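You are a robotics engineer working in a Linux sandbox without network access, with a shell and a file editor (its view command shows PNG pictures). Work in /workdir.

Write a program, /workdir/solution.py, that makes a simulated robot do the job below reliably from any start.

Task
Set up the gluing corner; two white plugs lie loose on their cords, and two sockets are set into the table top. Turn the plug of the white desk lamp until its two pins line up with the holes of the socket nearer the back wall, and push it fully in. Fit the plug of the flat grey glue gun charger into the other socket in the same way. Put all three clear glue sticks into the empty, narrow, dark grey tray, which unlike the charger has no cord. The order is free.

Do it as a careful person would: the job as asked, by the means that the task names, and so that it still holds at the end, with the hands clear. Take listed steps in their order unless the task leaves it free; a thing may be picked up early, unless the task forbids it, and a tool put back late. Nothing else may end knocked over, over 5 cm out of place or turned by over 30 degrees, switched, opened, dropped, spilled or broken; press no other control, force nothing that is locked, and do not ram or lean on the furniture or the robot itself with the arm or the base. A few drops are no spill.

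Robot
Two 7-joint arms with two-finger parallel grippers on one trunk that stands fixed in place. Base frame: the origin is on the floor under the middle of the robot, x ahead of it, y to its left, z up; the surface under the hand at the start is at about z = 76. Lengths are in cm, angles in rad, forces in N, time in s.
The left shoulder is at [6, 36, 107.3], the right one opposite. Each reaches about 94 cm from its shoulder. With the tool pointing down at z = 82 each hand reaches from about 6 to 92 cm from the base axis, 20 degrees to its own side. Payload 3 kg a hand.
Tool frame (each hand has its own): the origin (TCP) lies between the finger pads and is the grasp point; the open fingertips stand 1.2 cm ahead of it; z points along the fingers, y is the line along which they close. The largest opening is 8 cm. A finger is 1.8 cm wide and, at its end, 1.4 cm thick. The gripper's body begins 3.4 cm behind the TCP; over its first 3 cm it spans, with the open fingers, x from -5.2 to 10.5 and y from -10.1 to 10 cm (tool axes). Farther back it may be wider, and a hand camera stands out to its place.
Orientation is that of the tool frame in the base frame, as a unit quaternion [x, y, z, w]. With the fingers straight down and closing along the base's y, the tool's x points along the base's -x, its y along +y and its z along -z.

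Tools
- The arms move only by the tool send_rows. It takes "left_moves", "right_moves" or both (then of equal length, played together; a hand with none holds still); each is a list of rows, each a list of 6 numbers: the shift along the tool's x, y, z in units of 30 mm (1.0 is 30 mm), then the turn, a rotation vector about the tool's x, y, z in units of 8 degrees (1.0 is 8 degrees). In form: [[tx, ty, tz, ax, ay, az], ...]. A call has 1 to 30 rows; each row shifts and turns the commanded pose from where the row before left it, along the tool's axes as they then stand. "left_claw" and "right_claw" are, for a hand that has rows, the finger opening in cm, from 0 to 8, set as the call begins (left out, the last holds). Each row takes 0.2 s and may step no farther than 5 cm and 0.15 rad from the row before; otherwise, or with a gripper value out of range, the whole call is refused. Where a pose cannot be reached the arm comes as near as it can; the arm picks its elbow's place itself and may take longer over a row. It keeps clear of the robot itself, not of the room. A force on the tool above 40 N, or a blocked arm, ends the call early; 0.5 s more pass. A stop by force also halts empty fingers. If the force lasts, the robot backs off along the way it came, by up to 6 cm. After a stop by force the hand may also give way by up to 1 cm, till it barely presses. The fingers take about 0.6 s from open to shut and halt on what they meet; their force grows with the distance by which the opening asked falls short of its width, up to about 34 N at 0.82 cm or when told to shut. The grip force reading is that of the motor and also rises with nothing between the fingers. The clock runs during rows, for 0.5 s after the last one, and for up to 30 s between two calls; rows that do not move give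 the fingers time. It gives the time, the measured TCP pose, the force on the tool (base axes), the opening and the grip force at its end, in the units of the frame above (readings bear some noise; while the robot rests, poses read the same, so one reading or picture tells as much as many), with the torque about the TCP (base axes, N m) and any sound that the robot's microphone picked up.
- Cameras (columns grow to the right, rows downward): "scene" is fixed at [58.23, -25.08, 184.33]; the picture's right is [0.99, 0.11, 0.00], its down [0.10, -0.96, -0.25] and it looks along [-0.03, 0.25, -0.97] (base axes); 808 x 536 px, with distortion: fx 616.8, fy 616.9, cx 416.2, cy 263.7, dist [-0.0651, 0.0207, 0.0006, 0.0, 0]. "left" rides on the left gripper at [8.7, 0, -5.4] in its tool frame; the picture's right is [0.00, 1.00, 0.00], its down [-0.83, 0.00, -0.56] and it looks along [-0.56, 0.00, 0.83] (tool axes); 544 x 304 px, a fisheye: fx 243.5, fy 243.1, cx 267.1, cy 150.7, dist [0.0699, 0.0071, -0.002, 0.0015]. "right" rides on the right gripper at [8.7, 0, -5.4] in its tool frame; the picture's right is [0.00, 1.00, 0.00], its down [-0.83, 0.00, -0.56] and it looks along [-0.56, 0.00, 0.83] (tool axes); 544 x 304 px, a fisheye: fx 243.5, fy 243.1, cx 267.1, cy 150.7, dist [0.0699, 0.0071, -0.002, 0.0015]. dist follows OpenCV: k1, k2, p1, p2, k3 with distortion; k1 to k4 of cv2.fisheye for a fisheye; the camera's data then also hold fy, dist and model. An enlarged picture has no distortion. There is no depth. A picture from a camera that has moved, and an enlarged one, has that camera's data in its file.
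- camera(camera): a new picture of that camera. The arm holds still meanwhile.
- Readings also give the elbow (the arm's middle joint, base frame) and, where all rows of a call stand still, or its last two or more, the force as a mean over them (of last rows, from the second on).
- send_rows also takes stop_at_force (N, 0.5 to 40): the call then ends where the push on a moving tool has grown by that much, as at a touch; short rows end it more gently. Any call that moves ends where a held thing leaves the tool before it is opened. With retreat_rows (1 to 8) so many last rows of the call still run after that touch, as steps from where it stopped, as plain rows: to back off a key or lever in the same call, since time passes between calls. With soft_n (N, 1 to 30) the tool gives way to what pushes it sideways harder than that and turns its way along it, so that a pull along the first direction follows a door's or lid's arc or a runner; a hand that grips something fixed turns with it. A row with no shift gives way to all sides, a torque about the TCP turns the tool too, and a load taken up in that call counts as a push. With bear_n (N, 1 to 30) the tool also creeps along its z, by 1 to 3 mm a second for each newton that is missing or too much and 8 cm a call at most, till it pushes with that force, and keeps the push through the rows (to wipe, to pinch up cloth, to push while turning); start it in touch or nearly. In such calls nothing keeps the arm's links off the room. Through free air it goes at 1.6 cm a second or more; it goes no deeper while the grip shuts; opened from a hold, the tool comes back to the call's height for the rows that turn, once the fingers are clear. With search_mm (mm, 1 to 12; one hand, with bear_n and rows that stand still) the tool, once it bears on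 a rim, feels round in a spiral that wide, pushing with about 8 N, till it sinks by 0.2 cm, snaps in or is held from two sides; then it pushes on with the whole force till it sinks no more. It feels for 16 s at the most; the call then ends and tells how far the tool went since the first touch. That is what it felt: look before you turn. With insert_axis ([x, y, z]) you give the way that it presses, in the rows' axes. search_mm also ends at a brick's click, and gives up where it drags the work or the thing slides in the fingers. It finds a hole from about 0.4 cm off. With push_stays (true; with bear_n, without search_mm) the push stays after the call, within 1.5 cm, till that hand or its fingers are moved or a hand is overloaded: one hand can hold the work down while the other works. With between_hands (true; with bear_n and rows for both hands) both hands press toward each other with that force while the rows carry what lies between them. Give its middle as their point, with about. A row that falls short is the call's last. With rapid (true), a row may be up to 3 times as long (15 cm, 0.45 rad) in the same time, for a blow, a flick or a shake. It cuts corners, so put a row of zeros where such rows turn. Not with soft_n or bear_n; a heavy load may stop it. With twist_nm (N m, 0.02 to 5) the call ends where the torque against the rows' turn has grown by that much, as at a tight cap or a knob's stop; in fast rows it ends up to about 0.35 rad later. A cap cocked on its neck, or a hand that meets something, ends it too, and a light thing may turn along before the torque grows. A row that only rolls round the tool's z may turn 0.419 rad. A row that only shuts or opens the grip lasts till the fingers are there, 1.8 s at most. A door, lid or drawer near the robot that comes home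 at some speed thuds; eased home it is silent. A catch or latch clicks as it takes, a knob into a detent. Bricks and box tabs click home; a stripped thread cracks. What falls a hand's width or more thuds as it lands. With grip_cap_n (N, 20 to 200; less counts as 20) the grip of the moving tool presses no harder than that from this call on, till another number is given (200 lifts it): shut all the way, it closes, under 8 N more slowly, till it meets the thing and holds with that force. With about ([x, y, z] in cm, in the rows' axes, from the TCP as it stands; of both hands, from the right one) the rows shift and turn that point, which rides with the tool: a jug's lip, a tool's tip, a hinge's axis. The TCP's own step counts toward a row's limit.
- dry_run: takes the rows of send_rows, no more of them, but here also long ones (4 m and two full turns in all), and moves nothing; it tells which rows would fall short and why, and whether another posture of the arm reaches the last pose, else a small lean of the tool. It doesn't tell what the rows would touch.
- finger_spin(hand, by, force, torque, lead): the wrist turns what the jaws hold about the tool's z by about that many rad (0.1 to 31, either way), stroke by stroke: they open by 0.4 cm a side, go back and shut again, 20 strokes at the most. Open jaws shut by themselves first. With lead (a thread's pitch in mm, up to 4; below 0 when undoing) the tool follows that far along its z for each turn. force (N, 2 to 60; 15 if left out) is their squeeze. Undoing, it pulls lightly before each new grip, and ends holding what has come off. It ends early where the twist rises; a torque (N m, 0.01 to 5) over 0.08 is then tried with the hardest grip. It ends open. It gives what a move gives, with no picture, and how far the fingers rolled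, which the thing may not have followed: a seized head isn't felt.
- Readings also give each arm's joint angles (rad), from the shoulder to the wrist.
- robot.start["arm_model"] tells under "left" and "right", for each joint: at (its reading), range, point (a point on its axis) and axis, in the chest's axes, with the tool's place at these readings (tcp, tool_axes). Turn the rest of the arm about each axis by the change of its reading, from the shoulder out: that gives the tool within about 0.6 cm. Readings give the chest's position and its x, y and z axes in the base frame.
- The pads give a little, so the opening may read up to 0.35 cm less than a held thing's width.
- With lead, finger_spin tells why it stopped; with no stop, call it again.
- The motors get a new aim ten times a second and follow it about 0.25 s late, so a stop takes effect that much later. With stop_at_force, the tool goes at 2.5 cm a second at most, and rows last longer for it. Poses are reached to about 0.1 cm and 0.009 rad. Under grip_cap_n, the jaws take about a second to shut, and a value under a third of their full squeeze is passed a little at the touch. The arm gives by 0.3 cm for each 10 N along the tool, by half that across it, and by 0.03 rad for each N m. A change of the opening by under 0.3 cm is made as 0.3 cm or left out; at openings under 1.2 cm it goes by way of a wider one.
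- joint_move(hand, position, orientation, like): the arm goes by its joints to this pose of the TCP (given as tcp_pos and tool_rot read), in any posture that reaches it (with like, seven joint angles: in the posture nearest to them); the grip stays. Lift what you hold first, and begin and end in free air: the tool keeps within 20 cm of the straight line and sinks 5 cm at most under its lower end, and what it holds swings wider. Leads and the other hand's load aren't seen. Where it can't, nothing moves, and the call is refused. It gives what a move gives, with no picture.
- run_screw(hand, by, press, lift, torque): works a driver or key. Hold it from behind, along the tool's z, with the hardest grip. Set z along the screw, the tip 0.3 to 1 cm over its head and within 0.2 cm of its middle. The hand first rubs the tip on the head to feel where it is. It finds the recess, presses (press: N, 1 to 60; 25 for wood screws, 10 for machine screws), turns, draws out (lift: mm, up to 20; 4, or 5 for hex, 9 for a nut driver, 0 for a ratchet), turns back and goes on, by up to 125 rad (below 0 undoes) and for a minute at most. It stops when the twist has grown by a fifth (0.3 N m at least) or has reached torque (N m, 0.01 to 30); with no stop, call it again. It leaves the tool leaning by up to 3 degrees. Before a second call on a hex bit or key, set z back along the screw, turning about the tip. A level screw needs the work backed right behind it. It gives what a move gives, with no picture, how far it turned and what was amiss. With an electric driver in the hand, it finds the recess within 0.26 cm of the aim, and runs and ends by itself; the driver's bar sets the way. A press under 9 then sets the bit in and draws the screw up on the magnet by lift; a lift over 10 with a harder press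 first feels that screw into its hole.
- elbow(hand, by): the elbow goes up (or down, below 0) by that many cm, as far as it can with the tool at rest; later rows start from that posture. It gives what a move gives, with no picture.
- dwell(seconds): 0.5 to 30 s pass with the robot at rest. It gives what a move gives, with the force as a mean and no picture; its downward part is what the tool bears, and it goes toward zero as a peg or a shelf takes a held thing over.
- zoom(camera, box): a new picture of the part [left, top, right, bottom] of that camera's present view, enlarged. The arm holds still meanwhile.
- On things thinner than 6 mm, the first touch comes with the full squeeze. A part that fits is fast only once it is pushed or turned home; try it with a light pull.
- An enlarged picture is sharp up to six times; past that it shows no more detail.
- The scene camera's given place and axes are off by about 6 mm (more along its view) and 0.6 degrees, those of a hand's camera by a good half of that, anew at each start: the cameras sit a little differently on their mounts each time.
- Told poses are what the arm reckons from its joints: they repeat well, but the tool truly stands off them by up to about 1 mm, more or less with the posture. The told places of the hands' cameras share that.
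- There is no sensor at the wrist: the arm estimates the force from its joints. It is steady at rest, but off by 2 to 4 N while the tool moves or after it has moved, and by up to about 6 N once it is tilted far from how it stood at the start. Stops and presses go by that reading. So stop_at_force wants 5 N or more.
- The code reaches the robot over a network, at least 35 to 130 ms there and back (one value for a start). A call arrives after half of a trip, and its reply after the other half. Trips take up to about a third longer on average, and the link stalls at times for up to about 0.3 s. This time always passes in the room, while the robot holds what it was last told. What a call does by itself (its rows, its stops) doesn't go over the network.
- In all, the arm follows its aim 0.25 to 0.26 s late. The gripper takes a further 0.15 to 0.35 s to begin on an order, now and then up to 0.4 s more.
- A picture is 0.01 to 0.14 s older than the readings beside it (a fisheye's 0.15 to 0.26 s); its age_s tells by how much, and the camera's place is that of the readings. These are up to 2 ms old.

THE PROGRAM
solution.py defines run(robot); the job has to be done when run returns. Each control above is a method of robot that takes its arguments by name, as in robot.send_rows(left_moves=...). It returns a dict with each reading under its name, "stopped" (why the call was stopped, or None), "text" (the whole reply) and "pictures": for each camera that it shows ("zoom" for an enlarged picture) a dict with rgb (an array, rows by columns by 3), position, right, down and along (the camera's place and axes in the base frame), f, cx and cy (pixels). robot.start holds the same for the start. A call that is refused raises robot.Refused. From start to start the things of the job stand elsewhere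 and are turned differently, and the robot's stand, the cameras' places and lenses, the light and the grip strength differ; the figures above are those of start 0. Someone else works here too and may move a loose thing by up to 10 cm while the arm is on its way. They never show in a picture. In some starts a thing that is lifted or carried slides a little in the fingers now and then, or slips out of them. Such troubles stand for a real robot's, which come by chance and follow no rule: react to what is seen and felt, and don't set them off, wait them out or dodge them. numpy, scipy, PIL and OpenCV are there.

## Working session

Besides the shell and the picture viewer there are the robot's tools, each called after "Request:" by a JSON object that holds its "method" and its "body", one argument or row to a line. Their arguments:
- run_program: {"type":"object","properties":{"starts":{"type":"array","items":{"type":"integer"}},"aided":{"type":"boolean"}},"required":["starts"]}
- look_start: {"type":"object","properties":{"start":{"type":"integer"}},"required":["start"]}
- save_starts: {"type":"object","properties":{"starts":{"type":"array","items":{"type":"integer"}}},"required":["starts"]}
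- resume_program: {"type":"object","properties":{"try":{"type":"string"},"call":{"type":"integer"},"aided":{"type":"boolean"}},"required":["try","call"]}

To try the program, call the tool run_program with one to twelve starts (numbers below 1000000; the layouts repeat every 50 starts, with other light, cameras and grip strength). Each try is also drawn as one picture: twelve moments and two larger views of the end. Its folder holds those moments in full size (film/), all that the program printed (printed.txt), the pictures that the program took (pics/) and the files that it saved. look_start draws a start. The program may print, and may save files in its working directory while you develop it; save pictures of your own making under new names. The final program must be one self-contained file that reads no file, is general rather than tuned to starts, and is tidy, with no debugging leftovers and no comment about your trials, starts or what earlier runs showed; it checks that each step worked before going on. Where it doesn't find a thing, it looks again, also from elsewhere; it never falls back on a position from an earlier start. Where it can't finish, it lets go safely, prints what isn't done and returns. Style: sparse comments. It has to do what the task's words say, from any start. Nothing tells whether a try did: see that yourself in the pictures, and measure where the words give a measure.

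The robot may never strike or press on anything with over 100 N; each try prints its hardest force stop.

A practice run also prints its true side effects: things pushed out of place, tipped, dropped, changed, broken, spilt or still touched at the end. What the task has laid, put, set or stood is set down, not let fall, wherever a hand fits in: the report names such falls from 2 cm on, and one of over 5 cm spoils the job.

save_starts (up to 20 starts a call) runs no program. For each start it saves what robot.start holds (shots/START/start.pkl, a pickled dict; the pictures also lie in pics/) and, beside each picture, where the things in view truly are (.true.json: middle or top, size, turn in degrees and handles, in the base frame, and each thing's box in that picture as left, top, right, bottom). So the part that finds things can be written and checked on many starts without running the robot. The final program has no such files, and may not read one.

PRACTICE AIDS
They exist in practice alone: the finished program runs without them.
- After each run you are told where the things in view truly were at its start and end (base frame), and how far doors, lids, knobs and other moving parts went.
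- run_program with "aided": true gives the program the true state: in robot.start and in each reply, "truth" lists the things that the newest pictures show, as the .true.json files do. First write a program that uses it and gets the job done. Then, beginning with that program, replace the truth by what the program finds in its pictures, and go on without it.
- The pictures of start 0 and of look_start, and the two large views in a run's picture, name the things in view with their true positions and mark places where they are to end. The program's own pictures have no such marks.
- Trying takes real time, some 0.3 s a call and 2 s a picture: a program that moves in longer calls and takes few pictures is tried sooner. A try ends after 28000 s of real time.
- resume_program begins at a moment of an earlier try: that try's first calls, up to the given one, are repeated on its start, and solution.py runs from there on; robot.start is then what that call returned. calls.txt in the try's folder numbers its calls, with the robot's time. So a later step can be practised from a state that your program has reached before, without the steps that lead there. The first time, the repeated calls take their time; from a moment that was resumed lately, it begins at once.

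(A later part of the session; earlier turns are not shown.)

Request:
{"method": "run_program", "body": {
  "starts": [627,628,629,630,631,633,634,635,636,637,639,640],
  "aided": true
}}

```text
start 627: the program ran to its end; ended at 256 s after 135 calls; force stops 0; side effects: none; picture: runs/054_start627/film.png
truly, at the start (base frame, cm): glue gun charger plug middle [80.9, -38.3, 78.1], turned 48.0 degrees; socket middle [74.3, -31.4, 75.8], turned -96.0 degrees; craft lamp plug middle [79.6, -21.7, 78.1], turned 106.0 degrees; socket middle [93.7, -33.5, 75.8], turned -96.0 degrees; hot glue stick middle [33.2, 10.9, 76.3], turned -4.0 degrees; glue stick tray top [41.9, -9.0, 76.2], turned -20.0 degrees; hot glue stick middle [51.6, -26.4, 76.3], turned -134.0 degrees; hot glue stick middle [29.7, -9.5, 76.3], turned -59.0 degrees; glue stick tray middle [41.9, -9.0, 76.9], turned -20.0 degrees; silicone glue mat middle [62.7, 12.7, 76.1], turned -94.0 degrees; glue gun switch middle [44.9, 39.9, 89.1], slid to 0.0 (shut 0.0, open 0.7); glue gun trigger middle [44.7, 37.9, 83.6], slid to -0.0 (shut 0.0, open 0.8); glue gun charger middle [72.9, -52.7, 89.4], turned 52.0 degrees; cordless glue gun middle [44.5, 36.1, 82.4], turned -96.0 degrees
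truly, at the end (base frame, cm): glue gun charger plug middle [74.3, -31.4, 77.2], turned 84.0 degrees; socket middle [74.3, -31.4, 75.8], turned -96.0 degrees; craft lamp plug middle [93.7, -33.5, 77.2], turned 84.0 degrees; socket middle [93.7, -33.5, 75.8], turned -96.0 degrees; hot glue stick middle [41.5, -10.1, 76.6], turned -21.0 degrees; glue stick tray top [41.8, -9.5, 76.2], turned -21.0 degrees; hot glue stick middle [40.8, -10.8, 76.6], turned 158.0 degrees; hot glue stick middle [41.8, -9.0, 76.5], turned -21.0 degrees; glue gun switch middle [44.9, 39.9, 89.1], slid to 0.0 (shut 0.0, open 0.7); glue gun trigger middle [44.7, 37.9, 83.6], slid to -0.0 (shut 0.0, open 0.8); cordless glue gun middle [44.5, 36.1, 82.4], turned -96.0 degrees; glue gun charger middle [73.5, -47.8, 89.1], turned 73.0 degrees; polishing cloth middle [68.1, -66.8, 88.3], its own corners [[57.1, -52.3, 88.3], [53.6, -76.9, 88.3], [78.5, -80.8, 88.3], [81.6, -56.0, 88.4]], 100% lying open; jewelled butterfly candle holder middle [67.7, 47.1, 77.8], turned 148.0 degrees; large rhinestone sheet middle [67.4, 56.9, 76.0], turned -79.0 degrees; tweezers middle [64.5, 65.2, 76.5], turned 1.0 degrees
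truly, parts that move: glue gun switch slides from 0 (shut) to 7 (open) mm: 0 at the start, 0 to 0 on the way, 0 at the end; glue gun trigger slides from 0 (shut) to 8 (open) mm: -0 at the start, -0 to -0 on the way, -0 at the end; spray paint button slides from 0 (shut) to 2 (open) mm: -0 at the start, -0 to -0 on the way, -0 at the end; lamp key slides from 0 (shut) to 2 (open) mm: -0 at the start, -0 to -0 on the way, -0 at the end

start 628: the program ran to its end; ended at 274 s after 144 calls; force stops 0; side effects: none; picture: runs/054_start628/film.png
truly, at the start (base frame, cm): glue gun charger plug middle [60.6, -2.3, 78.1], turned -146.0 degrees; socket middle [75.0, -34.4, 75.8], turned -130.0 degrees; craft lamp plug middle [92.3, -17.2, 78.1], turned -22.0 degrees; socket middle [89.9, -46.9, 75.8], turned -130.0 degrees; hot glue stick middle [71.1, 27.0, 76.3], turned -173.0 degrees; glue stick tray top [67.5, 7.3, 76.2], turned 15.0 degrees; hot glue stick middle [49.3, -0.8, 76.3], turned 36.0 degrees; hot glue stick middle [58.8, 23.1, 76.3], turned 78.0 degrees; glue gun charger cord middle [55.0, -1.8, 78.6]; glue stick tray middle [67.5, 7.3, 76.9], turned 15.0 degrees; glue gun charger middle [51.1, -15.0, 77.0], turned 61.0 degrees; spray paint button middle [73.9, -63.6, 104.4], slid to -0.0 (shut 0.0, open 0.2); polishing cloth middle [49.9, -60.6, 88.3], its own corners [[48.5, -42.3, 88.3], [32.1, -61.1, 88.3], [51.0, -77.9, 88.3], [67.4, -59.1, 88.4]], 100% lying open; silver spray paint middle [73.9, -63.6, 95.8], turned -130.0 degrees; craft lamp cord middle [92.0, -28.1, 77.2]
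truly, at the end (base frame, cm): glue gun charger plug middle [75.0, -34.4, 77.2], turned 50.0 degrees; socket middle [75.0, -34.4, 75.8], turned -130.0 degrees; craft lamp plug middle [89.9, -46.9, 77.2], turned -130.0 degrees; socket middle [89.9, -46.9, 75.8], turned -130.0 degrees; hot glue stick middle [68.5, 5.2, 76.6], turned -166.0 degrees; glue stick tray top [67.5, 7.2, 76.2], turned 15.0 degrees; hot glue stick middle [67.6, 6.9, 76.6], turned 14.0 degrees; hot glue stick middle [67.5, 8.1, 76.6], turned 16.0 degrees; polishing cloth middle [49.9, -60.6, 88.3], its own corners [[48.5, -42.3, 88.3], [32.1, -61.1, 88.3], [51.0, -77.9, 88.3], [67.4, -59.1, 88.4]], 100% lying open; spray bottle trigger middle [66.5, -70.8, 110.5], turned to -0.0 degrees (shut 0.0, open 20.0); spray bottle middle [64.2, -73.6, 101.5], turned -130.0 degrees; spray paint button middle [73.9, -63.6, 104.4], slid to -0.0 (shut 0.0, open 0.2); silver spray paint middle [73.9, -63.6, 95.8], turned -130.0 degrees; top craft chest drawer middle [39.3, -76.2, 74.9], slid to 0.0 (shut 0.0, open 34.3); thread spool middle [52.5, -87.9, 98.6], turned 30.0 degrees; second left findings cabinet drawer middle [54.6, -89.8, 105.5], slid to 0.0 (shut 0.0, open 12.5)
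truly, parts that move: spray paint button slides from 0 (shut) to 2 (open) mm: -0 at the start, -0 to -0 on the way, -0 at the end; spray bottle trigger turns from 0 (shut) to 20 (open) degrees: -0 at the start, -0 to -0 on the way, -0 at the end; top craft chest drawer slides from 0 (shut) to 343 (open) mm: 0 at the start, 0 to 0 on the way, 0 at the end; second left findings cabinet drawer slides from 0 (shut) to 125 (open) mm: 0 at the start, 0 to 0 on the way, 0 at the end; third left findings cabinet drawer slides from 0 (shut) to 125 (open) mm: 0 at the start, 0 to 0 on the way, 0 at the end; glue gun trigger slides from 0 (shut) to 8 (open) mm: -0 at the start, -0 to -0 on the way, -0 at the end; glue gun switch slides from 0 (shut) to 7 (open) mm: 0 at the start, 0 to 0 on the way, 0 at the end; lamp key slides from 0 (shut) to 2 (open) mm: -0 at the start, -0 to -0 on the way, -0 at the end

start 629: the program ran to its end; ended at 309 s after 155 calls; force stops 0; side effects: none; picture: runs/054_start629/film.png
truly, at the start (base frame, cm): glue gun charger plug middle [79.2, -16.1, 78.1], turned -77.0 degrees; socket middle [76.4, -22.5, 75.8], turned -88.0 degrees; craft lamp plug middle [88.3, -10.4, 78.1], turned -13.0 degrees; socket middle [95.9, -21.9, 75.8], turned -88.0 degrees; hot glue stick middle [35.4, 21.3, 76.3], turned -103.0 degrees; glue stick tray top [43.5, -4.9, 76.2], turned 172.0 degrees; hot glue stick middle [29.5, -24.5, 76.3], turned 66.0 degrees; hot glue stick middle [34.1, 7.3, 76.3], turned -21.0 degrees; lamp arm middle [85.8, 24.5, 117.2], turned to -60.0 degrees (shut -60.0, open 60.0); silicone glue mat middle [58.8, 19.6, 76.1], turned -86.0 degrees; glue gun charger middle [62.9, -4.9, 77.0], turned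 -88.0 degrees; glue stick tray middle [43.5, -4.9, 76.9], turned 172.0 degrees; plain butterfly candle holder middle [88.0, 22.9, 81.4], turned -96.0 degrees; lamp key middle [87.3, 2.9, 78.0], slid to -0.0 (shut 0.0, open 0.2); glue gun charger cord middle [70.2, -14.7, 77.2]; glue gun trigger middle [37.4, 42.0, 83.6], slid to -0.0 (shut 0.0, open 0.8)
truly, at the end (base frame, cm): glue gun charger plug middle [76.4, -22.5, 77.2], turned -88.0 degrees; socket middle [76.4, -22.5, 75.8], turned -88.0 degrees; craft lamp plug middle [95.9, -21.9, 77.2], turned -88.0 degrees; socket middle [95.9, -21.9, 75.8], turned -88.0 degrees; hot glue stick middle [43.6, -4.9, 76.6], turned 170.0 degrees; glue stick tray top [43.6, -4.5, 76.2], turned 171.0 degrees; hot glue stick middle [43.2, -5.9, 76.5], turned -10.0 degrees; hot glue stick middle [43.1, -6.6, 76.6], turned -10.0 degrees; glue gun switch middle [37.3, 44.0, 89.1], slid to 0.0 (shut 0.0, open 0.7); glue gun trigger middle [37.4, 42.0, 83.6], slid to -0.0 (shut 0.0, open 0.8); cordless glue gun middle [37.5, 40.2, 82.4], turned -88.0 degrees; three-stone rhinestone strip middle [51.4, 59.0, 76.1], turned -142.0 degrees; jewelled butterfly candle holder middle [59.0, 54.4, 77.8], turned 156.0 degrees; four-stone rhinestone strip middle [54.5, 59.9, 76.1], turned 108.0 degrees; four-stone rhinestone strip middle [53.9, 61.9, 76.1], turned 108.0 degrees; four-stone rhinestone strip middle [54.4, 62.2, 76.1], turned 109.0 degrees
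truly, parts that move: lamp arm turns from -60 (shut) to 60 (open) degrees: -60 at the start, -60 to -60 on the way, -60 at the end; lamp key slides from 0 (shut) to 2 (open) mm: -0 at the start, -0 to -0 on the way, -0 at the end; glue gun trigger slides from 0 (shut) to 8 (open) mm: -0 at the start, -0 to -0 on the way, -0 at the end; spray paint button slides from 0 (shut) to 2 (open) mm: -0 at the start, -0 to -0 on the way, -0 at the end; glue gun switch slides from 0 (shut) to 7 (open) mm: 0 at the start, 0 to 0 on the way, 0 at the end

start 630: the program ran to its end; ended at 295 s after 164 calls; force stops 0; side effects: none; picture: runs/054_start630/film.png
truly, at the start (base frame, cm): glue gun charger plug middle [57.5, -24.0, 78.1], turned 150.0 degrees; socket middle [74.4, -19.5, 75.8], turned -94.0 degrees; craft lamp plug middle [85.4, -8.2, 78.1], turned -25.0 degrees; socket middle [93.9, -20.8, 75.8], turned -94.0 degrees; hot glue stick middle [31.2, 6.4, 76.3], turned -157.0 degrees; glue stick tray top [44.5, 4.1, 76.2], turned -162.0 degrees; hot glue stick middle [38.8, -22.2, 76.3], turned 40.0 degrees; hot glue stick middle [36.2, 16.5, 76.3], turned -55.0 degrees; glue stick tray middle [44.5, 4.1, 76.9], turned -162.0 degrees; glue gun charger middle [62.7, -0.7, 77.0], turned -94.0 degrees; silicone glue mat middle [60.9, 24.0, 76.1], turned -91.0 degrees; glue gun charger cord middle [62.3, -14.9, 77.3]; polishing cloth middle [69.8, -55.5, 88.3], its own corners [[57.8, -41.6, 88.3], [55.8, -66.5, 88.3], [80.9, -68.8, 88.3], [82.9, -43.9, 88.4]], 100% lying open; lamp key middle [87.8, 4.6, 78.0], slid to -0.0 (shut 0.0, open 0.2); glue gun switch middle [41.9, 50.3, 89.1], slid to 0.0 (shut 0.0, open 0.7); craft lamp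 middle [92.5, 4.3, 95.9], turned -94.0 degrees
truly, at the end (base frame, cm): glue gun charger plug middle [74.5, -19.5, 77.2], turned -94.0 degrees; socket middle [74.4, -19.5, 75.8], turned -94.0 degrees; craft lamp plug middle [93.9, -20.8, 77.2], turned 86.0 degrees; socket middle [93.9, -20.8, 75.8], turned -94.0 degrees; hot glue stick middle [44.8, 2.6, 76.6], turned -161.0 degrees; glue stick tray top [44.4, 4.4, 76.2], turned -161.0 degrees; hot glue stick middle [43.8, 5.3, 76.6], turned 18.0 degrees; hot glue stick middle [43.7, 6.1, 76.6], turned 18.0 degrees; glue gun switch middle [41.9, 50.3, 89.1], slid to 0.0 (shut 0.0, open 0.7); glue gun trigger middle [41.8, 48.4, 83.6], slid to -0.0 (shut 0.0, open 0.8); cordless glue gun middle [41.7, 46.5, 82.4], turned -94.0 degrees; polishing cloth middle [69.8, -55.5, 88.3], its own corners [[57.8, -41.6, 88.3], [55.8, -66.5, 88.3], [80.9, -68.8, 88.3], [82.9, -43.9, 88.4]], 100% lying open; three-stone rhinestone strip middle [57.4, 64.0, 76.1], turned -148.0 degrees; jewelled butterfly candle holder middle [64.4, 58.6, 77.8], turned 150.0 degrees; four-stone rhinestone strip middle [60.1, 66.6, 76.1], turned 102.0 degrees; four-stone rhinestone strip middle [60.7, 66.9, 76.1], turned 104.0 degrees
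truly, parts that move: lamp key slides from 0 (shut) to 2 (open) mm: -0 at the start, -0 to -0 on the way, -0 at the end; glue gun switch slides from 0 (shut) to 7 (open) mm: 0 at the start, 0 to 0 on the way, 0 at the end; spray paint button slides from 0 (shut) to 2 (open) mm: -0 at the start, -0 to -0 on the way, -0 at the end; glue gun trigger slides from 0 (shut) to 8 (open) mm: -0 at the start, -0 to -0 on the way, -0 at the end

start 631: the program ran to its end; ended at 280 s after 160 calls; force stops 0; side effects: none; picture: runs/054_start631/film.png
truly, at the start (base frame, cm): glue gun charger plug middle [49.2, -24.8, 78.1], turned 140.0 degrees; socket middle [74.9, -27.8, 75.8], turned -94.0 degrees; craft lamp plug middle [79.4, 1.1, 78.1], turned 53.0 degrees; socket middle [94.3, -29.2, 75.8], turned -94.0 degrees; hot glue stick middle [32.1, 15.5, 76.3], turned 68.0 degrees; glue stick tray top [43.5, -7.5, 76.2], turned -33.0 degrees; hot glue stick middle [37.7, -17.9, 76.3], turned 26.0 degrees; hot glue stick middle [27.0, 1.1, 76.3], turned -37.0 degrees; glue stick tray middle [43.5, -7.5, 76.9], turned -33.0 degrees; silicone glue mat middle [61.7, 15.9, 76.1], turned -92.0 degrees; polishing cloth middle [69.9, -63.7, 88.3], its own corners [[58.1, -49.7, 88.3], [55.8, -74.6, 88.3], [80.9, -77.1, 88.3], [83.2, -52.3, 88.4]], 100% lying open; glue gun charger middle [63.2, -8.9, 77.0], turned -94.0 degrees; glue gun charger cord middle [57.9, -20.0, 77.5]; cordless glue gun middle [42.6, 38.5, 82.4], turned -94.0 degrees; silver spray paint middle [91.1, -52.1, 95.8], turned -94.0 degrees; spray paint button middle [91.1, -52.1, 104.4], slid to -0.0 (shut 0.0, open 0.2)
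truly, at the end (base frame, cm): glue gun charger plug middle [74.9, -27.8, 77.2], turned -94.0 degrees; socket middle [74.9, -27.8, 75.8], turned -94.0 degrees; craft lamp plug middle [94.3, -29.2, 77.2], turned 86.0 degrees; socket middle [94.3, -29.2, 75.8], turned -94.0 degrees; hot glue stick middle [42.9, -8.0, 76.6], turned 148.0 degrees; glue stick tray top [43.5, -7.4, 76.2], turned -32.0 degrees; hot glue stick middle [42.5, -8.8, 76.6], turned -32.0 degrees; hot glue stick middle [43.4, -6.8, 76.6], turned -33.0 degrees; cordless glue gun middle [42.6, 38.5, 82.4], turned -94.0 degrees; polishing cloth middle [69.9, -63.7, 88.3], its own corners [[58.1, -49.7, 88.3], [55.8, -74.6, 88.3], [80.9, -77.1, 88.3], [83.2, -52.3, 88.4]], 100% lying open; jewelled butterfly candle holder middle [65.5, 50.4, 77.8], turned 150.0 degrees; large rhinestone sheet middle [64.8, 60.2, 76.0], turned -77.0 degrees; tweezers middle [61.6, 68.4, 76.5], turned 3.0 degrees; spray bottle trigger middle [89.4, -62.3, 110.5], turned to -0.0 degrees (shut 0.0, open 20.0); tweezers leg middle [60.9, 68.8, 76.4], turned to -0.0 degrees (shut 0.0, open 4.0); spray bottle middle [89.1, -65.9, 101.5], turned -94.0 degrees
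truly, parts that move: spray paint button slides from 0 (shut) to 2 (open) mm: -0 at the start, -0 to -0 on the way, -0 at the end; lamp key slides from 0 (shut) to 2 (open) mm: -0 at the start, -0 to -0 on the way, -0 at the end; tweezers leg turns from 0 (shut) to 4 (open) degrees: -0 at the start, -0 to -0 on the way, -0 at the end; glue gun switch slides from 0 (shut) to 7 (open) mm: 0 at the start, 0 to 0 on the way, 0 at the end; spray bottle trigger turns from 0 (shut) to 20 (open) degrees: -0 at the start, -0 to -0 on the way, -0 at the end

start 633: the program ran to its end; ended at 304 s after 156 calls; force stops 0; side effects: none; picture: runs/054_start633/film.png
truly, at the start (base frame, cm): glue gun charger plug middle [51.5, -36.3, 78.1], turned -44.0 degrees; socket middle [74.1, -34.2, 75.8], turned -91.0 degrees; craft lamp plug middle [75.3, -9.0, 78.1], turned -23.0 degrees; socket middle [93.6, -34.3, 75.8], turned -91.0 degrees; hot glue stick middle [30.8, 21.3, 76.3], turned 74.0 degrees; glue stick tray top [28.8, -0.6, 76.2], turned -88.0 degrees; hot glue stick middle [37.9, -38.5, 76.3], turned -147.0 degrees; hot glue stick middle [44.5, -6.1, 76.3], turned 79.0 degrees; silicone glue mat middle [58.2, 8.6, 76.1], turned -88.0 degrees; glue gun charger cord middle [51.8, -36.4, 77.1]; glue stick tray middle [28.8, -0.6, 76.9], turned -88.0 degrees; glue gun charger middle [59.0, -24.2, 77.0], turned -124.0 degrees; polishing cloth middle [71.5, -70.3, 88.3], its own corners [[58.8, -57.1, 88.3], [58.2, -82.0, 88.3], [83.4, -83.0, 88.3], [84.0, -58.0, 88.4]], 100% lying open; lamp arm middle [85.4, 12.4, 117.2], turned to -60.0 degrees (shut -60.0, open 60.0); glue gun trigger middle [37.8, 31.8, 83.6], slid to -0.0 (shut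 0.0, open 0.8); cordless glue gun middle [37.7, 30.0, 82.4], turned -91.0 degrees
truly, at the end (base frame, cm): glue gun charger plug middle [74.1, -34.2, 77.3], turned 89.0 degrees; socket middle [74.1, -34.2, 75.8], turned -91.0 degrees; craft lamp plug middle [93.6, -34.4, 77.2], turned 90.0 degrees; socket middle [93.6, -34.3, 75.8], turned -91.0 degrees; hot glue stick middle [26.6, -0.8, 76.6], turned 91.0 degrees; glue stick tray top [28.9, -0.6, 76.2], turned -89.0 degrees; hot glue stick middle [29.5, -0.9, 76.6], turned -88.0 degrees; hot glue stick middle [27.4, -0.4, 76.6], turned 91.0 degrees; glue gun trigger middle [37.8, 31.8, 83.6], slid to -0.0 (shut 0.0, open 0.8); cordless glue gun middle [37.7, 30.0, 82.4], turned -91.0 degrees; three-stone rhinestone strip middle [52.4, 48.3, 76.1], turned -144.0 degrees; polishing cloth middle [71.5, -70.3, 88.3], its own corners [[58.8, -57.1, 88.3], [58.2, -82.0, 88.3], [83.4, -83.0, 88.3], [84.0, -58.0, 88.4]], 100% lying open; three-stone rhinestone strip middle [54.5, 52.8, 76.1], turned 112.0 degrees; four-stone rhinestone strip middle [55.0, 51.0, 76.1], turned 105.0 degrees; three-stone rhinestone strip middle [54.2, 54.2, 76.1], turned 120.0 degrees; jewelled butterfly candle holder middle [59.8, 43.3, 77.8], turned 153.0 degrees
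truly, parts that move: lamp arm turns from -60 (shut) to 60 (open) degrees: -60 at the start, -60 to -60 on the way, -60 at the end; glue gun trigger slides from 0 (shut) to 8 (open) mm: -0 at the start, -0 to -0 on the way, -0 at the end; spray paint button slides from 0 (shut) to 2 (open) mm: -0 at the start, -0 to -0 on the way, -0 at the end; lamp key slides from 0 (shut) to 2 (open) mm: -0 at the start, -0 to -0 on the way, -0 at the end; glue gun switch slides from 0 (shut) to 7 (open) mm: 0 at the start, 0 to 0 on the way, 0 at the end
Setback (charger): the thing is stuck

start 634: the program ran to its end; ended at 344 s after 191 calls; force stops 0; side effects: none; picture: runs/054_start634/film.png
truly, at the start (base frame, cm): glue gun charger plug middle [64.8, -13.7, 78.1], turned 101.0 degrees; socket middle [78.8, -27.0, 75.8], turned -136.0 degrees; craft lamp plug middle [84.0, -22.2, 78.1], turned 157.0 degrees; socket middle [92.3, -41.1, 75.8], turned -136.0 degrees; hot glue stick middle [88.6, 41.6, 76.3], turned -131.0 degrees; glue stick tray top [72.6, 8.0, 76.2], turned 154.0 degrees; hot glue stick middle [55.2, -4.2, 76.3], turned 89.0 degrees; hot glue stick middle [70.5, 24.9, 76.3], turned -96.0 degrees; polishing cloth middle [51.1, -50.3, 88.3], its own corners [[51.7, -32.0, 88.3], [33.4, -49.0, 88.3], [50.3, -67.7, 88.3], [68.6, -50.8, 88.4]], 100% lying open; glue stick tray middle [72.6, 8.0, 76.9], turned 154.0 degrees; spray paint button middle [74.6, -55.9, 104.4], slid to -0.0 (shut 0.0, open 0.2); silver spray paint middle [74.6, -55.9, 95.8], turned -136.0 degrees; spray bottle trigger middle [66.5, -62.4, 110.5], turned to -0.0 degrees (shut 0.0, open 20.0); glue gun charger cord middle [73.8, -13.5, 77.3];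 spray bottle middle [63.8, -64.9, 101.5], turned -136.0 degrees; glue gun charger middle [82.9, -5.2, 77.0], turned -136.0 degrees
truly, at the end (base frame, cm): glue gun charger plug middle [78.8, -27.0, 77.2], turned -136.0 degrees; socket middle [78.8, -27.0, 75.8], turned -136.0 degrees; craft lamp plug middle [92.3, -41.1, 77.2], turned 44.0 degrees; socket middle [92.3, -41.1, 75.8], turned -136.0 degrees; hot glue stick middle [72.8, 8.5, 76.5], turned 154.0 degrees; glue stick tray top [72.7, 8.3, 76.2], turned 152.0 degrees; hot glue stick middle [72.2, 7.9, 76.6], turned 153.0 degrees; hot glue stick middle [72.1, 8.4, 77.1], turned -26.0 degrees; polishing cloth middle [51.1, -50.3, 88.3], its own corners [[51.7, -32.0, 88.3], [33.4, -49.0, 88.3], [50.3, -67.7, 88.3], [68.6, -50.8, 88.4]], 100% lying open; spray bottle middle [63.8, -64.9, 101.5], turned -136.0 degrees; spray bottle trigger middle [66.5, -62.4, 110.5], turned to -0.0 degrees (shut 0.0, open 20.0); acrylic ice crystal middle [50.5, -77.8, 104.5], turned -172.0 degrees; thread spool middle [50.6, -77.8, 98.6], turned 24.0 degrees; second left findings cabinet drawer middle [52.6, -79.9, 105.5], slid to 0.0 (shut 0.0, open 12.5); thread spool middle [50.6, -77.8, 91.3], turned -136.0 degrees; third left findings cabinet drawer middle [52.6, -79.9, 98.2], slid to 0.0 (shut 0.0, open 12.5)
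truly, parts that move: spray paint button slides from 0 (shut) to 2 (open) mm: -0 at the start, -0 to -0 on the way, -0 at the end; spray bottle trigger turns from 0 (shut) to 20 (open) degrees: -0 at the start, -0 to -0 on the way, -0 at the end; top craft chest drawer slides from 0 (shut) to 343 (open) mm: 0 at the start, 0 to 0 on the way, 0 at the end; third left findings cabinet drawer slides from 0 (shut) to 125 (open) mm: 0 at the start, 0 to 0 on the way, 0 at the end; bottom left findings cabinet drawer slides from 0 (shut) to 125 (open) mm: 0 at the start, 0 to 0 on the way, 0 at the end; glue gun trigger slides from 0 (shut) to 8 (open) mm: -0 at the start, -0 to -0 on the way, -0 at the end; glue gun switch slides from 0 (shut) to 7 (open) mm: 0 at the start, 0 to 0 on the way, 0 at the end; lamp key slides from 0 (shut) to 2 (open) mm: -0 at the start, -0 to -0 on the way, -0 at the end
Setback (lamp): the thing slipped out

start 635: the program ran to its end; ended at 287 s after 151 calls; force stops 0; side effects: none; picture: runs/054_start635/film.png
truly, at the start (base frame, cm): glue gun charger plug middle [45.9, -17.4, 78.1], turned -97.0 degrees; socket middle [67.3, -34.1, 75.8], turned -131.0 degrees; craft lamp plug middle [89.8, -38.8, 78.1], turned -53.0 degrees; socket middle [81.9, -47.0, 75.8], turned -131.0 degrees; hot glue stick middle [67.1, 33.0, 76.3], turned -11.0 degrees; glue stick tray top [60.0, 1.6, 76.2], turned 80.0 degrees; hot glue stick middle [33.6, -9.0, 76.3], turned 11.0 degrees; hot glue stick middle [47.2, 18.5, 76.3], turned -81.0 degrees; glue stick tray middle [60.0, 1.6, 76.9], turned 80.0 degrees; glue gun charger middle [57.8, -25.5, 77.0], turned 150.0 degrees; polishing cloth middle [41.6, -59.7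, 88.3], its own corners [[40.6, -41.4, 88.3], [23.8, -59.9, 88.3], [42.3, -77.1, 88.3], [59.1, -58.6, 88.4]], 100% lying open; glue gun charger cord middle [45.1, -18.0, 77.4]; spray paint button middle [65.6, -63.3, 104.4], slid to -0.0 (shut 0.0, open 0.2); silver spray paint middle [65.6, -63.3, 95.8], turned -131.0 degrees; spray bottle trigger middle [58.0, -70.4, 110.5], turned to -0.0 degrees (shut 0.0, open 20.0); spray bottle middle [55.6, -73.1, 101.5], turned -131.0 degrees
truly, at the end (base frame, cm): glue gun charger plug middle [67.3, -34.1, 77.2], turned 49.0 degrees; socket middle [67.3, -34.1, 75.8], turned -131.0 degrees; craft lamp plug middle [81.9, -47.0, 77.2], turned -132.0 degrees; socket middle [81.9, -47.0, 75.8], turned -131.0 degrees; hot glue stick middle [61.4, 1.3, 76.6], turned -99.0 degrees; glue stick tray top [59.9, 1.6, 76.2], turned 81.0 degrees; hot glue stick middle [57.9, 1.8, 76.6], turned 78.0 degrees; hot glue stick middle [59.9, 1.9, 76.6], turned -99.0 degrees; polishing cloth middle [41.6, -59.7, 88.3], its own corners [[40.6, -41.4, 88.3], [23.8, -59.9, 88.3], [42.3, -77.1, 88.3], [59.1, -58.6, 88.4]], 100% lying open; spray bottle trigger middle [58.0, -70.4, 110.5], turned to -0.0 degrees (shut 0.0, open 20.0); spray paint button middle [65.6, -63.3, 104.4], slid to -0.0 (shut 0.0, open 0.2); spray bottle middle [55.6, -73.1, 101.5], turned -131.0 degrees; silver spray paint middle [65.6, -63.3, 95.8], turned -131.0 degrees; glue gun charger cord middle [63.9, -39.6, 78.5]; glue gun charger middle [58.4, -31.1, 77.0], turned -97.0 degrees; acrylic ice crystal middle [43.4, -87.1, 104.5], turned -167.0 degrees
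truly, parts that move: spray paint button slides from 0 (shut) to 2 (open) mm: -0 at the start, -0 to -0 on the way, -0 at the end; spray bottle trigger turns from 0 (shut) to 20 (open) degrees: -0 at the start, -0 to -0 on the way, -0 at the end; second left findings cabinet drawer slides from 0 (shut) to 125 (open) mm: 0 at the start, 0 to 0 on the way, 0 at the end; glue gun trigger slides from 0 (shut) to 8 (open) mm: -0 at the start, -0 to -0 on the way, -0 at the end; lamp key slides from 0 (shut) to 2 (open) mm: -0 at the start, -0 to -0 on the way, -0 at the end

start 636: the program ran to its end; ended at 399 s after 230 calls; force stops 0; side effects: none; picture: runs/054_start636/film.png
truly, at the start (base frame, cm): glue gun charger plug middle [75.3, -9.7, 78.1], turned -119.0 degrees; socket middle [71.1, -25.4, 75.8], turned -92.0 degrees; craft lamp plug middle [78.0, -23.0, 78.1], turned -97.0 degrees; socket middle [90.5, -26.0, 75.8], turned -92.0 degrees; hot glue stick middle [25.2, 23.7, 76.3], turned -5.0 degrees; glue stick tray top [24.3, 9.5, 76.2], turned -12.0 degrees; hot glue stick middle [28.9, -4.0, 76.3], turned 120.0 degrees; hot glue stick middle [40.3, 3.6, 76.3], turned -2.0 degrees; silicone glue mat middle [56.0, 17.7, 76.1], turned -89.0 degrees; lamp arm middle [83.3, 20.9, 117.2], turned to -60.0 degrees (shut -60.0, open 60.0); glue gun charger middle [58.6, -7.0, 77.0], turned -92.0 degrees; polishing cloth middle [67.7, -61.5, 88.3], its own corners [[55.2, -48.0, 88.3], [54.1, -72.9, 88.3], [79.3, -74.4, 88.3], [80.4, -49.5, 88.4]], 100% lying open; glue gun charger cord middle [65.4, -11.0, 77.6]; spray paint button middle [88.4, -48.9, 104.4], slid to -0.0 (shut 0.0, open 0.2); silver spray paint middle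 [88.4, -48.9, 95.8], turned -92.0 degrees; glue gun trigger middle [36.0, 41.3, 83.6], slid to -0.0 (shut 0.0, open 0.8)
truly, at the end (base frame, cm): glue gun charger plug middle [71.1, -25.4, 77.2], turned -92.0 degrees; socket middle [71.1, -25.4, 75.8], turned -92.0 degrees; craft lamp plug middle [90.5, -25.9, 77.2], turned -91.0 degrees; socket middle [90.5, -26.0, 75.8], turned -92.0 degrees; hot glue stick middle [24.3, 10.1, 76.5], turned -11.0 degrees; glue stick tray top [24.3, 10.0, 76.2], turned -12.0 degrees; hot glue stick middle [24.3, 9.2, 76.6], turned 169.0 degrees; hot glue stick middle [24.7, 10.0, 77.2], turned -13.0 degrees; glue gun switch middle [36.1, 43.3, 89.1], slid to 0.0 (shut 0.0, open 0.7); glue gun trigger middle [36.0, 41.3, 83.6], slid to -0.0 (shut 0.0, open 0.8); cordless glue gun middle [36.0, 39.5, 82.4], turned -92.0 degrees; jewelled butterfly candle holder middle [58.3, 52.3, 77.8], turned 152.0 degrees; three-stone rhinestone strip middle [51.0, 57.5, 76.1], turned -146.0 degrees; four-stone rhinestone strip middle [53.7, 60.2, 76.1], turned 104.0 degrees; four-stone rhinestone strip middle [54.2, 60.5, 76.1], turned 106.0 degrees; three-stone rhinestone strip middle [53.2, 62.0, 76.1], turned 110.0 degrees
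truly, parts that move: lamp arm turns from -60 (shut) to 60 (open) degrees: -60 at the start, -60 to -60 on the way, -60 at the end; spray paint button slides from 0 (shut) to 2 (open) mm: -0 at the start, -0 to -0 on the way, -0 at the end; glue gun trigger slides from 0 (shut) to 8 (open) mm: -0 at the start, -0 to -0 on the way, -0 at the end; lamp key slides from 0 (shut) to 2 (open) mm: -0 at the start, -0 to -0 on the way, -0 at the end; glue gun switch slides from 0 (shut) to 7 (open) mm: 0 at the start, 0 to 0 on the way, 0 at the end
Setback (sticks): the tray is not where it was
Setback (sticks): the tray is not where it was
Setback (sticks): the tray is not where it was

start 637: the program ran to its end; ended at 338 s after 210 calls; force stops 0; side effects: none; picture: runs/054_start637/film.png
truly, at the start (base frame, cm): glue gun charger plug middle [83.4, -13.7, 78.1], turned -163.0 degrees; socket middle [73.2, -24.8, 75.8], turned -131.0 degrees; craft lamp plug middle [83.2, -31.4, 78.1], turned -108.0 degrees; socket middle [88.0, -37.5, 75.8], turned -131.0 degrees; hot glue stick middle [58.7, 36.5, 76.3], turned -112.0 degrees; glue stick tray top [52.8, 20.0, 76.2], turned 144.0 degrees; hot glue stick middle [38.9, 10.4, 76.3], turned 4.0 degrees; hot glue stick middle [53.6, 26.9, 76.3], turned -37.0 degrees; polishing cloth middle [47.9, -50.8, 88.3], its own corners [[46.6, -32.5, 88.3], [30.1, -51.2, 88.3], [48.8, -68.1, 88.3], [65.3, -49.5, 88.4]], 100% lying open; glue stick tray middle [52.8, 20.0, 76.9], turned 144.0 degrees; spray paint button middle [71.9, -54.0, 104.4], slid to -0.0 (shut 0.0, open 0.2); silver spray paint middle [71.9, -54.0, 95.8], turned -131.0 degrees; spray bottle trigger middle [64.4, -61.2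, 110.5], turned to -0.0 degrees (shut 0.0, open 20.0); spray bottle middle [62.0, -64.0, 101.5], turned -131.0 degrees; glue gun charger middle [64.2, -0.8, 77.0], turned -44.0 degrees
truly, at the end (base frame, cm): glue gun charger plug middle [73.2, -24.9, 77.2], turned -131.0 degrees; socket middle [73.2, -24.8, 75.8], turned -131.0 degrees; craft lamp plug middle [88.0, -37.5, 77.2], turned -130.0 degrees; socket middle [88.0, -37.5, 75.8], turned -131.0 degrees; hot glue stick middle [52.7, 18.9, 76.6], turned -37.0 degrees; glue stick tray top [52.8, 20.1, 76.2], turned 145.0 degrees; hot glue stick middle [52.7, 20.3, 76.6], turned -38.0 degrees; hot glue stick middle [51.2, 18.6, 76.6], turned -36.0 degrees; polishing cloth middle [47.9, -50.8, 88.3], its own corners [[46.6, -32.5, 88.3], [30.1, -51.2, 88.3], [48.8, -68.1, 88.3], [65.3, -49.5, 88.4]], 100% lying open; spray bottle trigger middle [64.4, -61.2, 110.5], turned to -0.0 degrees (shut 0.0, open 20.0); spray paint button middle [71.9, -54.0, 104.4], slid to -0.0 (shut 0.0, open 0.2); spray bottle middle [62.0, -64.0, 101.5], turned -131.0 degrees; silver spray paint middle [71.9, -54.0, 95.8], turned -131.0 degrees; glue gun charger cord middle [65.0, -17.8, 76.9]; glue stick tray middle [52.8, 20.1, 76.9], turned 145.0 degrees; acrylic ice crystal middle [50.1, -78.2, 104.5], turned -166.0 degrees
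truly, parts that move: spray paint button slides from 0 (shut) to 2 (open) mm: -0 at the start, -0 to -0 on the way, -0 at the end; spray bottle trigger turns from 0 (shut) to 20 (open) degrees: -0 at the start, -0 to -0 on the way, -0 at the end; second left findings cabinet drawer slides from 0 (shut) to 125 (open) mm: 0 at the start, 0 to 0 on the way, 0 at the end; top left findings cabinet drawer slides from 0 (shut) to 125 (open) mm: 0 at the start, 0 to 0 on the way, 0 at the end; third left findings cabinet drawer slides from 0 (shut) to 125 (open) mm: 0 at the start, 0 to 0 on the way, 0 at the end; lamp key slides from 0 (shut) to 2 (open) mm: -0 at the start, -0 to -0 on the way, -0 at the end
Setback (lamp): the pins do not find the holes

start 639: the program ran to its end; ended at 292 s after 160 calls; force stops 0; side effects: none; picture: runs/054_start639/film.png
truly, at the start (base frame, cm): glue gun charger plug middle [74.1, -3.1, 78.1], turned 97.0 degrees; socket middle [72.2, -23.2, 75.8], turned -92.0 degrees; craft lamp plug middle [82.2, -24.3, 78.2], turned -123.0 degrees; socket middle [91.7, -24.0, 75.8], turned -92.0 degrees; hot glue stick middle [28.2, 24.6, 76.3], turned -165.0 degrees; glue stick tray top [31.5, 15.8, 76.2], turned -11.0 degrees; hot glue stick middle [39.8, -11.4, 76.3], turned -30.0 degrees; hot glue stick middle [26.7, 5.5, 76.3], turned 152.0 degrees; silicone glue mat middle [57.6, 20.0, 76.1], turned -90.0 degrees; glue gun switch middle [37.9, 45.8, 89.1], slid to 0.0 (shut 0.0, open 0.7); lamp arm middle [84.9, 23.0, 117.2], turned to -60.0 degrees (shut -60.0, open 60.0); glue stick tray middle [31.5, 15.8, 76.9], turned -11.0 degrees; cordless glue gun middle [37.7, 42.0, 82.4], turned -92.0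 degrees; spray paint button middle [89.3, -46.9, 104.4], slid to -0.0 (shut 0.0, open 0.2); polishing cloth middle [68.5, -59.3, 88.3], its own corners [[56.2, -45.7, 88.3], [54.8, -70.6, 88.3], [80.0, -72.3, 88.3], [81.4, -47.4, 88.4]], 100% lying open; silver spray paint middle [89.3, -46.9, 95.8], turned -92.0 degrees
truly, at the end (base frame, cm): glue gun charger plug middle [72.2, -23.2, 77.2], turned -92.0 degrees; socket middle [72.2, -23.2, 75.8], turned -92.0 degrees; craft lamp plug middle [91.7, -24.0, 77.2], turned -92.0 degrees; socket middle [91.7, -24.0, 75.8], turned -92.0 degrees; hot glue stick middle [31.8, 16.2, 77.1], turned 170.0 degrees; glue stick tray top [31.6, 16.2, 76.2], turned -11.0 degrees; hot glue stick middle [31.4, 16.7, 76.5], turned -10.0 degrees; hot glue stick middle [31.2, 15.8, 76.5], turned 171.0 degrees; glue gun switch middle [37.9, 45.8, 89.1], slid to 0.0 (shut 0.0, open 0.7); cordless glue gun middle [37.7, 42.0, 82.4], turned -92.0 degrees; jewelled butterfly candle holder middle [60.1, 54.6, 77.8], turned 152.0 degrees; polishing cloth middle [68.5, -59.3, 88.3], its own corners [[56.2, -45.7, 88.3], [54.8, -70.6, 88.3], [80.0, -72.3, 88.3], [81.4, -47.4, 88.4]], 100% lying open; large rhinestone sheet middle [59.1, 64.4, 76.0], turned -75.0 degrees; tweezers middle [55.6, 72.4, 76.5], turned 5.0 degrees; tweezers leg middle [55.0, 72.9, 76.4], turned to -0.0 degrees (shut 0.0, open 4.0); wax gem picker middle [57.0, 76.0, 76.3], turned -6.0 degrees
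truly, parts that move: glue gun switch slides from 0 (shut) to 7 (open) mm: 0 at the start, 0 to 0 on the way, 0 at the end; lamp arm turns from -60 (shut) to 60 (open) degrees: -60 at the start, -60 to -60 on the way, -60 at the end; spray paint button slides from 0 (shut) to 2 (open) mm: -0 at the start, -0 to -0 on the way, -0 at the end; lamp key slides from 0 (shut) to 2 (open) mm: -0 at the start, -0 to -0 on the way, -0 at the end; tweezers leg turns from 0 (shut) to 4 (open) degrees: -0 at the start, -0 to -0 on the way, -0 at the end

start 640: the program ran to its end; ended at 262 s after 137 calls; force stops 0; side effects: none; picture: runs/054_start640/film.png
truly, at the start (base frame, cm): glue gun charger plug middle [50.2, -21.8, 78.1], turned -143.0 degrees; socket middle [75.1, -21.1, 75.8], turned -90.0 degrees; craft lamp plug middle [79.6, -14.2, 78.1], turned -129.0 degrees; socket middle [94.6, -21.0, 75.8], turned -90.0 degrees; hot glue stick middle [44.3, 6.0, 76.3], turned -2.0 degrees; glue stick tray top [46.0, -4.9, 76.2], turned 35.0 degrees; hot glue stick middle [26.8, -6.0, 76.3], turned -44.0 degrees; hot glue stick middle [33.0, 5.0, 76.3], turned 49.0 degrees; lamp arm middle [85.6, 25.6, 117.2], turned to -60.0 degrees (shut -60.0, open 60.0); silicone glue mat middle [58.4, 21.3, 76.1], turned -87.0 degrees; polishing cloth middle [73.1, -57.3, 88.3], its own corners [[60.1, -44.3, 88.3], [59.9, -69.2, 88.3], [85.2, -69.7, 88.3], [85.4, -44.8, 88.4]], 100% lying open; glue gun charger cord middle [50.8, -13.6, 76.9]; plain butterfly candle holder middle [87.7, 24.0, 81.4], turned -98.0 degrees; glue gun charger middle [60.8, -3.0, 77.0], turned -147.0 degrees; short candle glass middle [82.6, 43.5, 79.2], turned -90.0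 degrees; lamp key middle [86.6, 4.0, 78.0], slid to -0.0 (shut 0.0, open 0.2)
truly, at the end (base frame, cm): glue gun charger plug middle [75.1, -21.1, 77.2], turned -90.0 degrees; socket middle [75.1, -21.1, 75.8], turned -90.0 degrees; craft lamp plug middle [94.6, -21.0, 77.2], turned -89.0 degrees; socket middle [94.6, -21.0, 75.8], turned -90.0 degrees; hot glue stick middle [44.2, -2.4, 76.6], turned 34.0 degrees; glue stick tray top [45.5, -4.2, 76.2], turned 34.0 degrees; hot glue stick middle [44.6, -3.1, 76.6], turned 33.0 degrees; hot glue stick middle [46.1, -5.1, 76.6], turned 35.0 degrees; glue gun trigger middle [37.6, 44.3, 83.6], slid to -0.0 (shut 0.0, open 0.8); cordless glue gun middle [37.6, 42.4, 82.4], turned -90.0 degrees; three-stone rhinestone strip middle [52.0, 61.0, 76.1], turned -143.0 degrees; jewelled butterfly candle holder middle [59.4, 56.1, 77.8], turned 154.0 degrees; four-stone rhinestone strip middle [55.1, 61.8, 76.1], turned 106.0 degrees; four-stone rhinestone strip middle [54.5, 63.8, 76.1], turned 106.0 degrees; four-stone rhinestone strip middle [55.0, 64.1, 76.1], turned 108.0 degrees; three-stone rhinestone strip middle [54.0, 65.5, 76.1], turned 112.0 degrees
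truly, parts that move: lamp arm turns from -60 (shut) to 60 (open) degrees: -60 at the start, -60 to -60 on the way, -60 at the end; lamp key slides from 0 (shut) to 2 (open) mm: -0 at the start, -0 to -0 on the way, -0 at the end; spray paint button slides from 0 (shut) to 2 (open) mm: -0 at the start, -0 to -0 on the way, -0 at the end; glue gun trigger slides from 0 (shut) to 8 (open) mm: -0 at the start, -0 to -0 on the way, -0 at the end; glue gun switch slides from 0 (shut) to 7 (open) mm: 0 at the start, 0 to 0 on the way, 0 at the end
```

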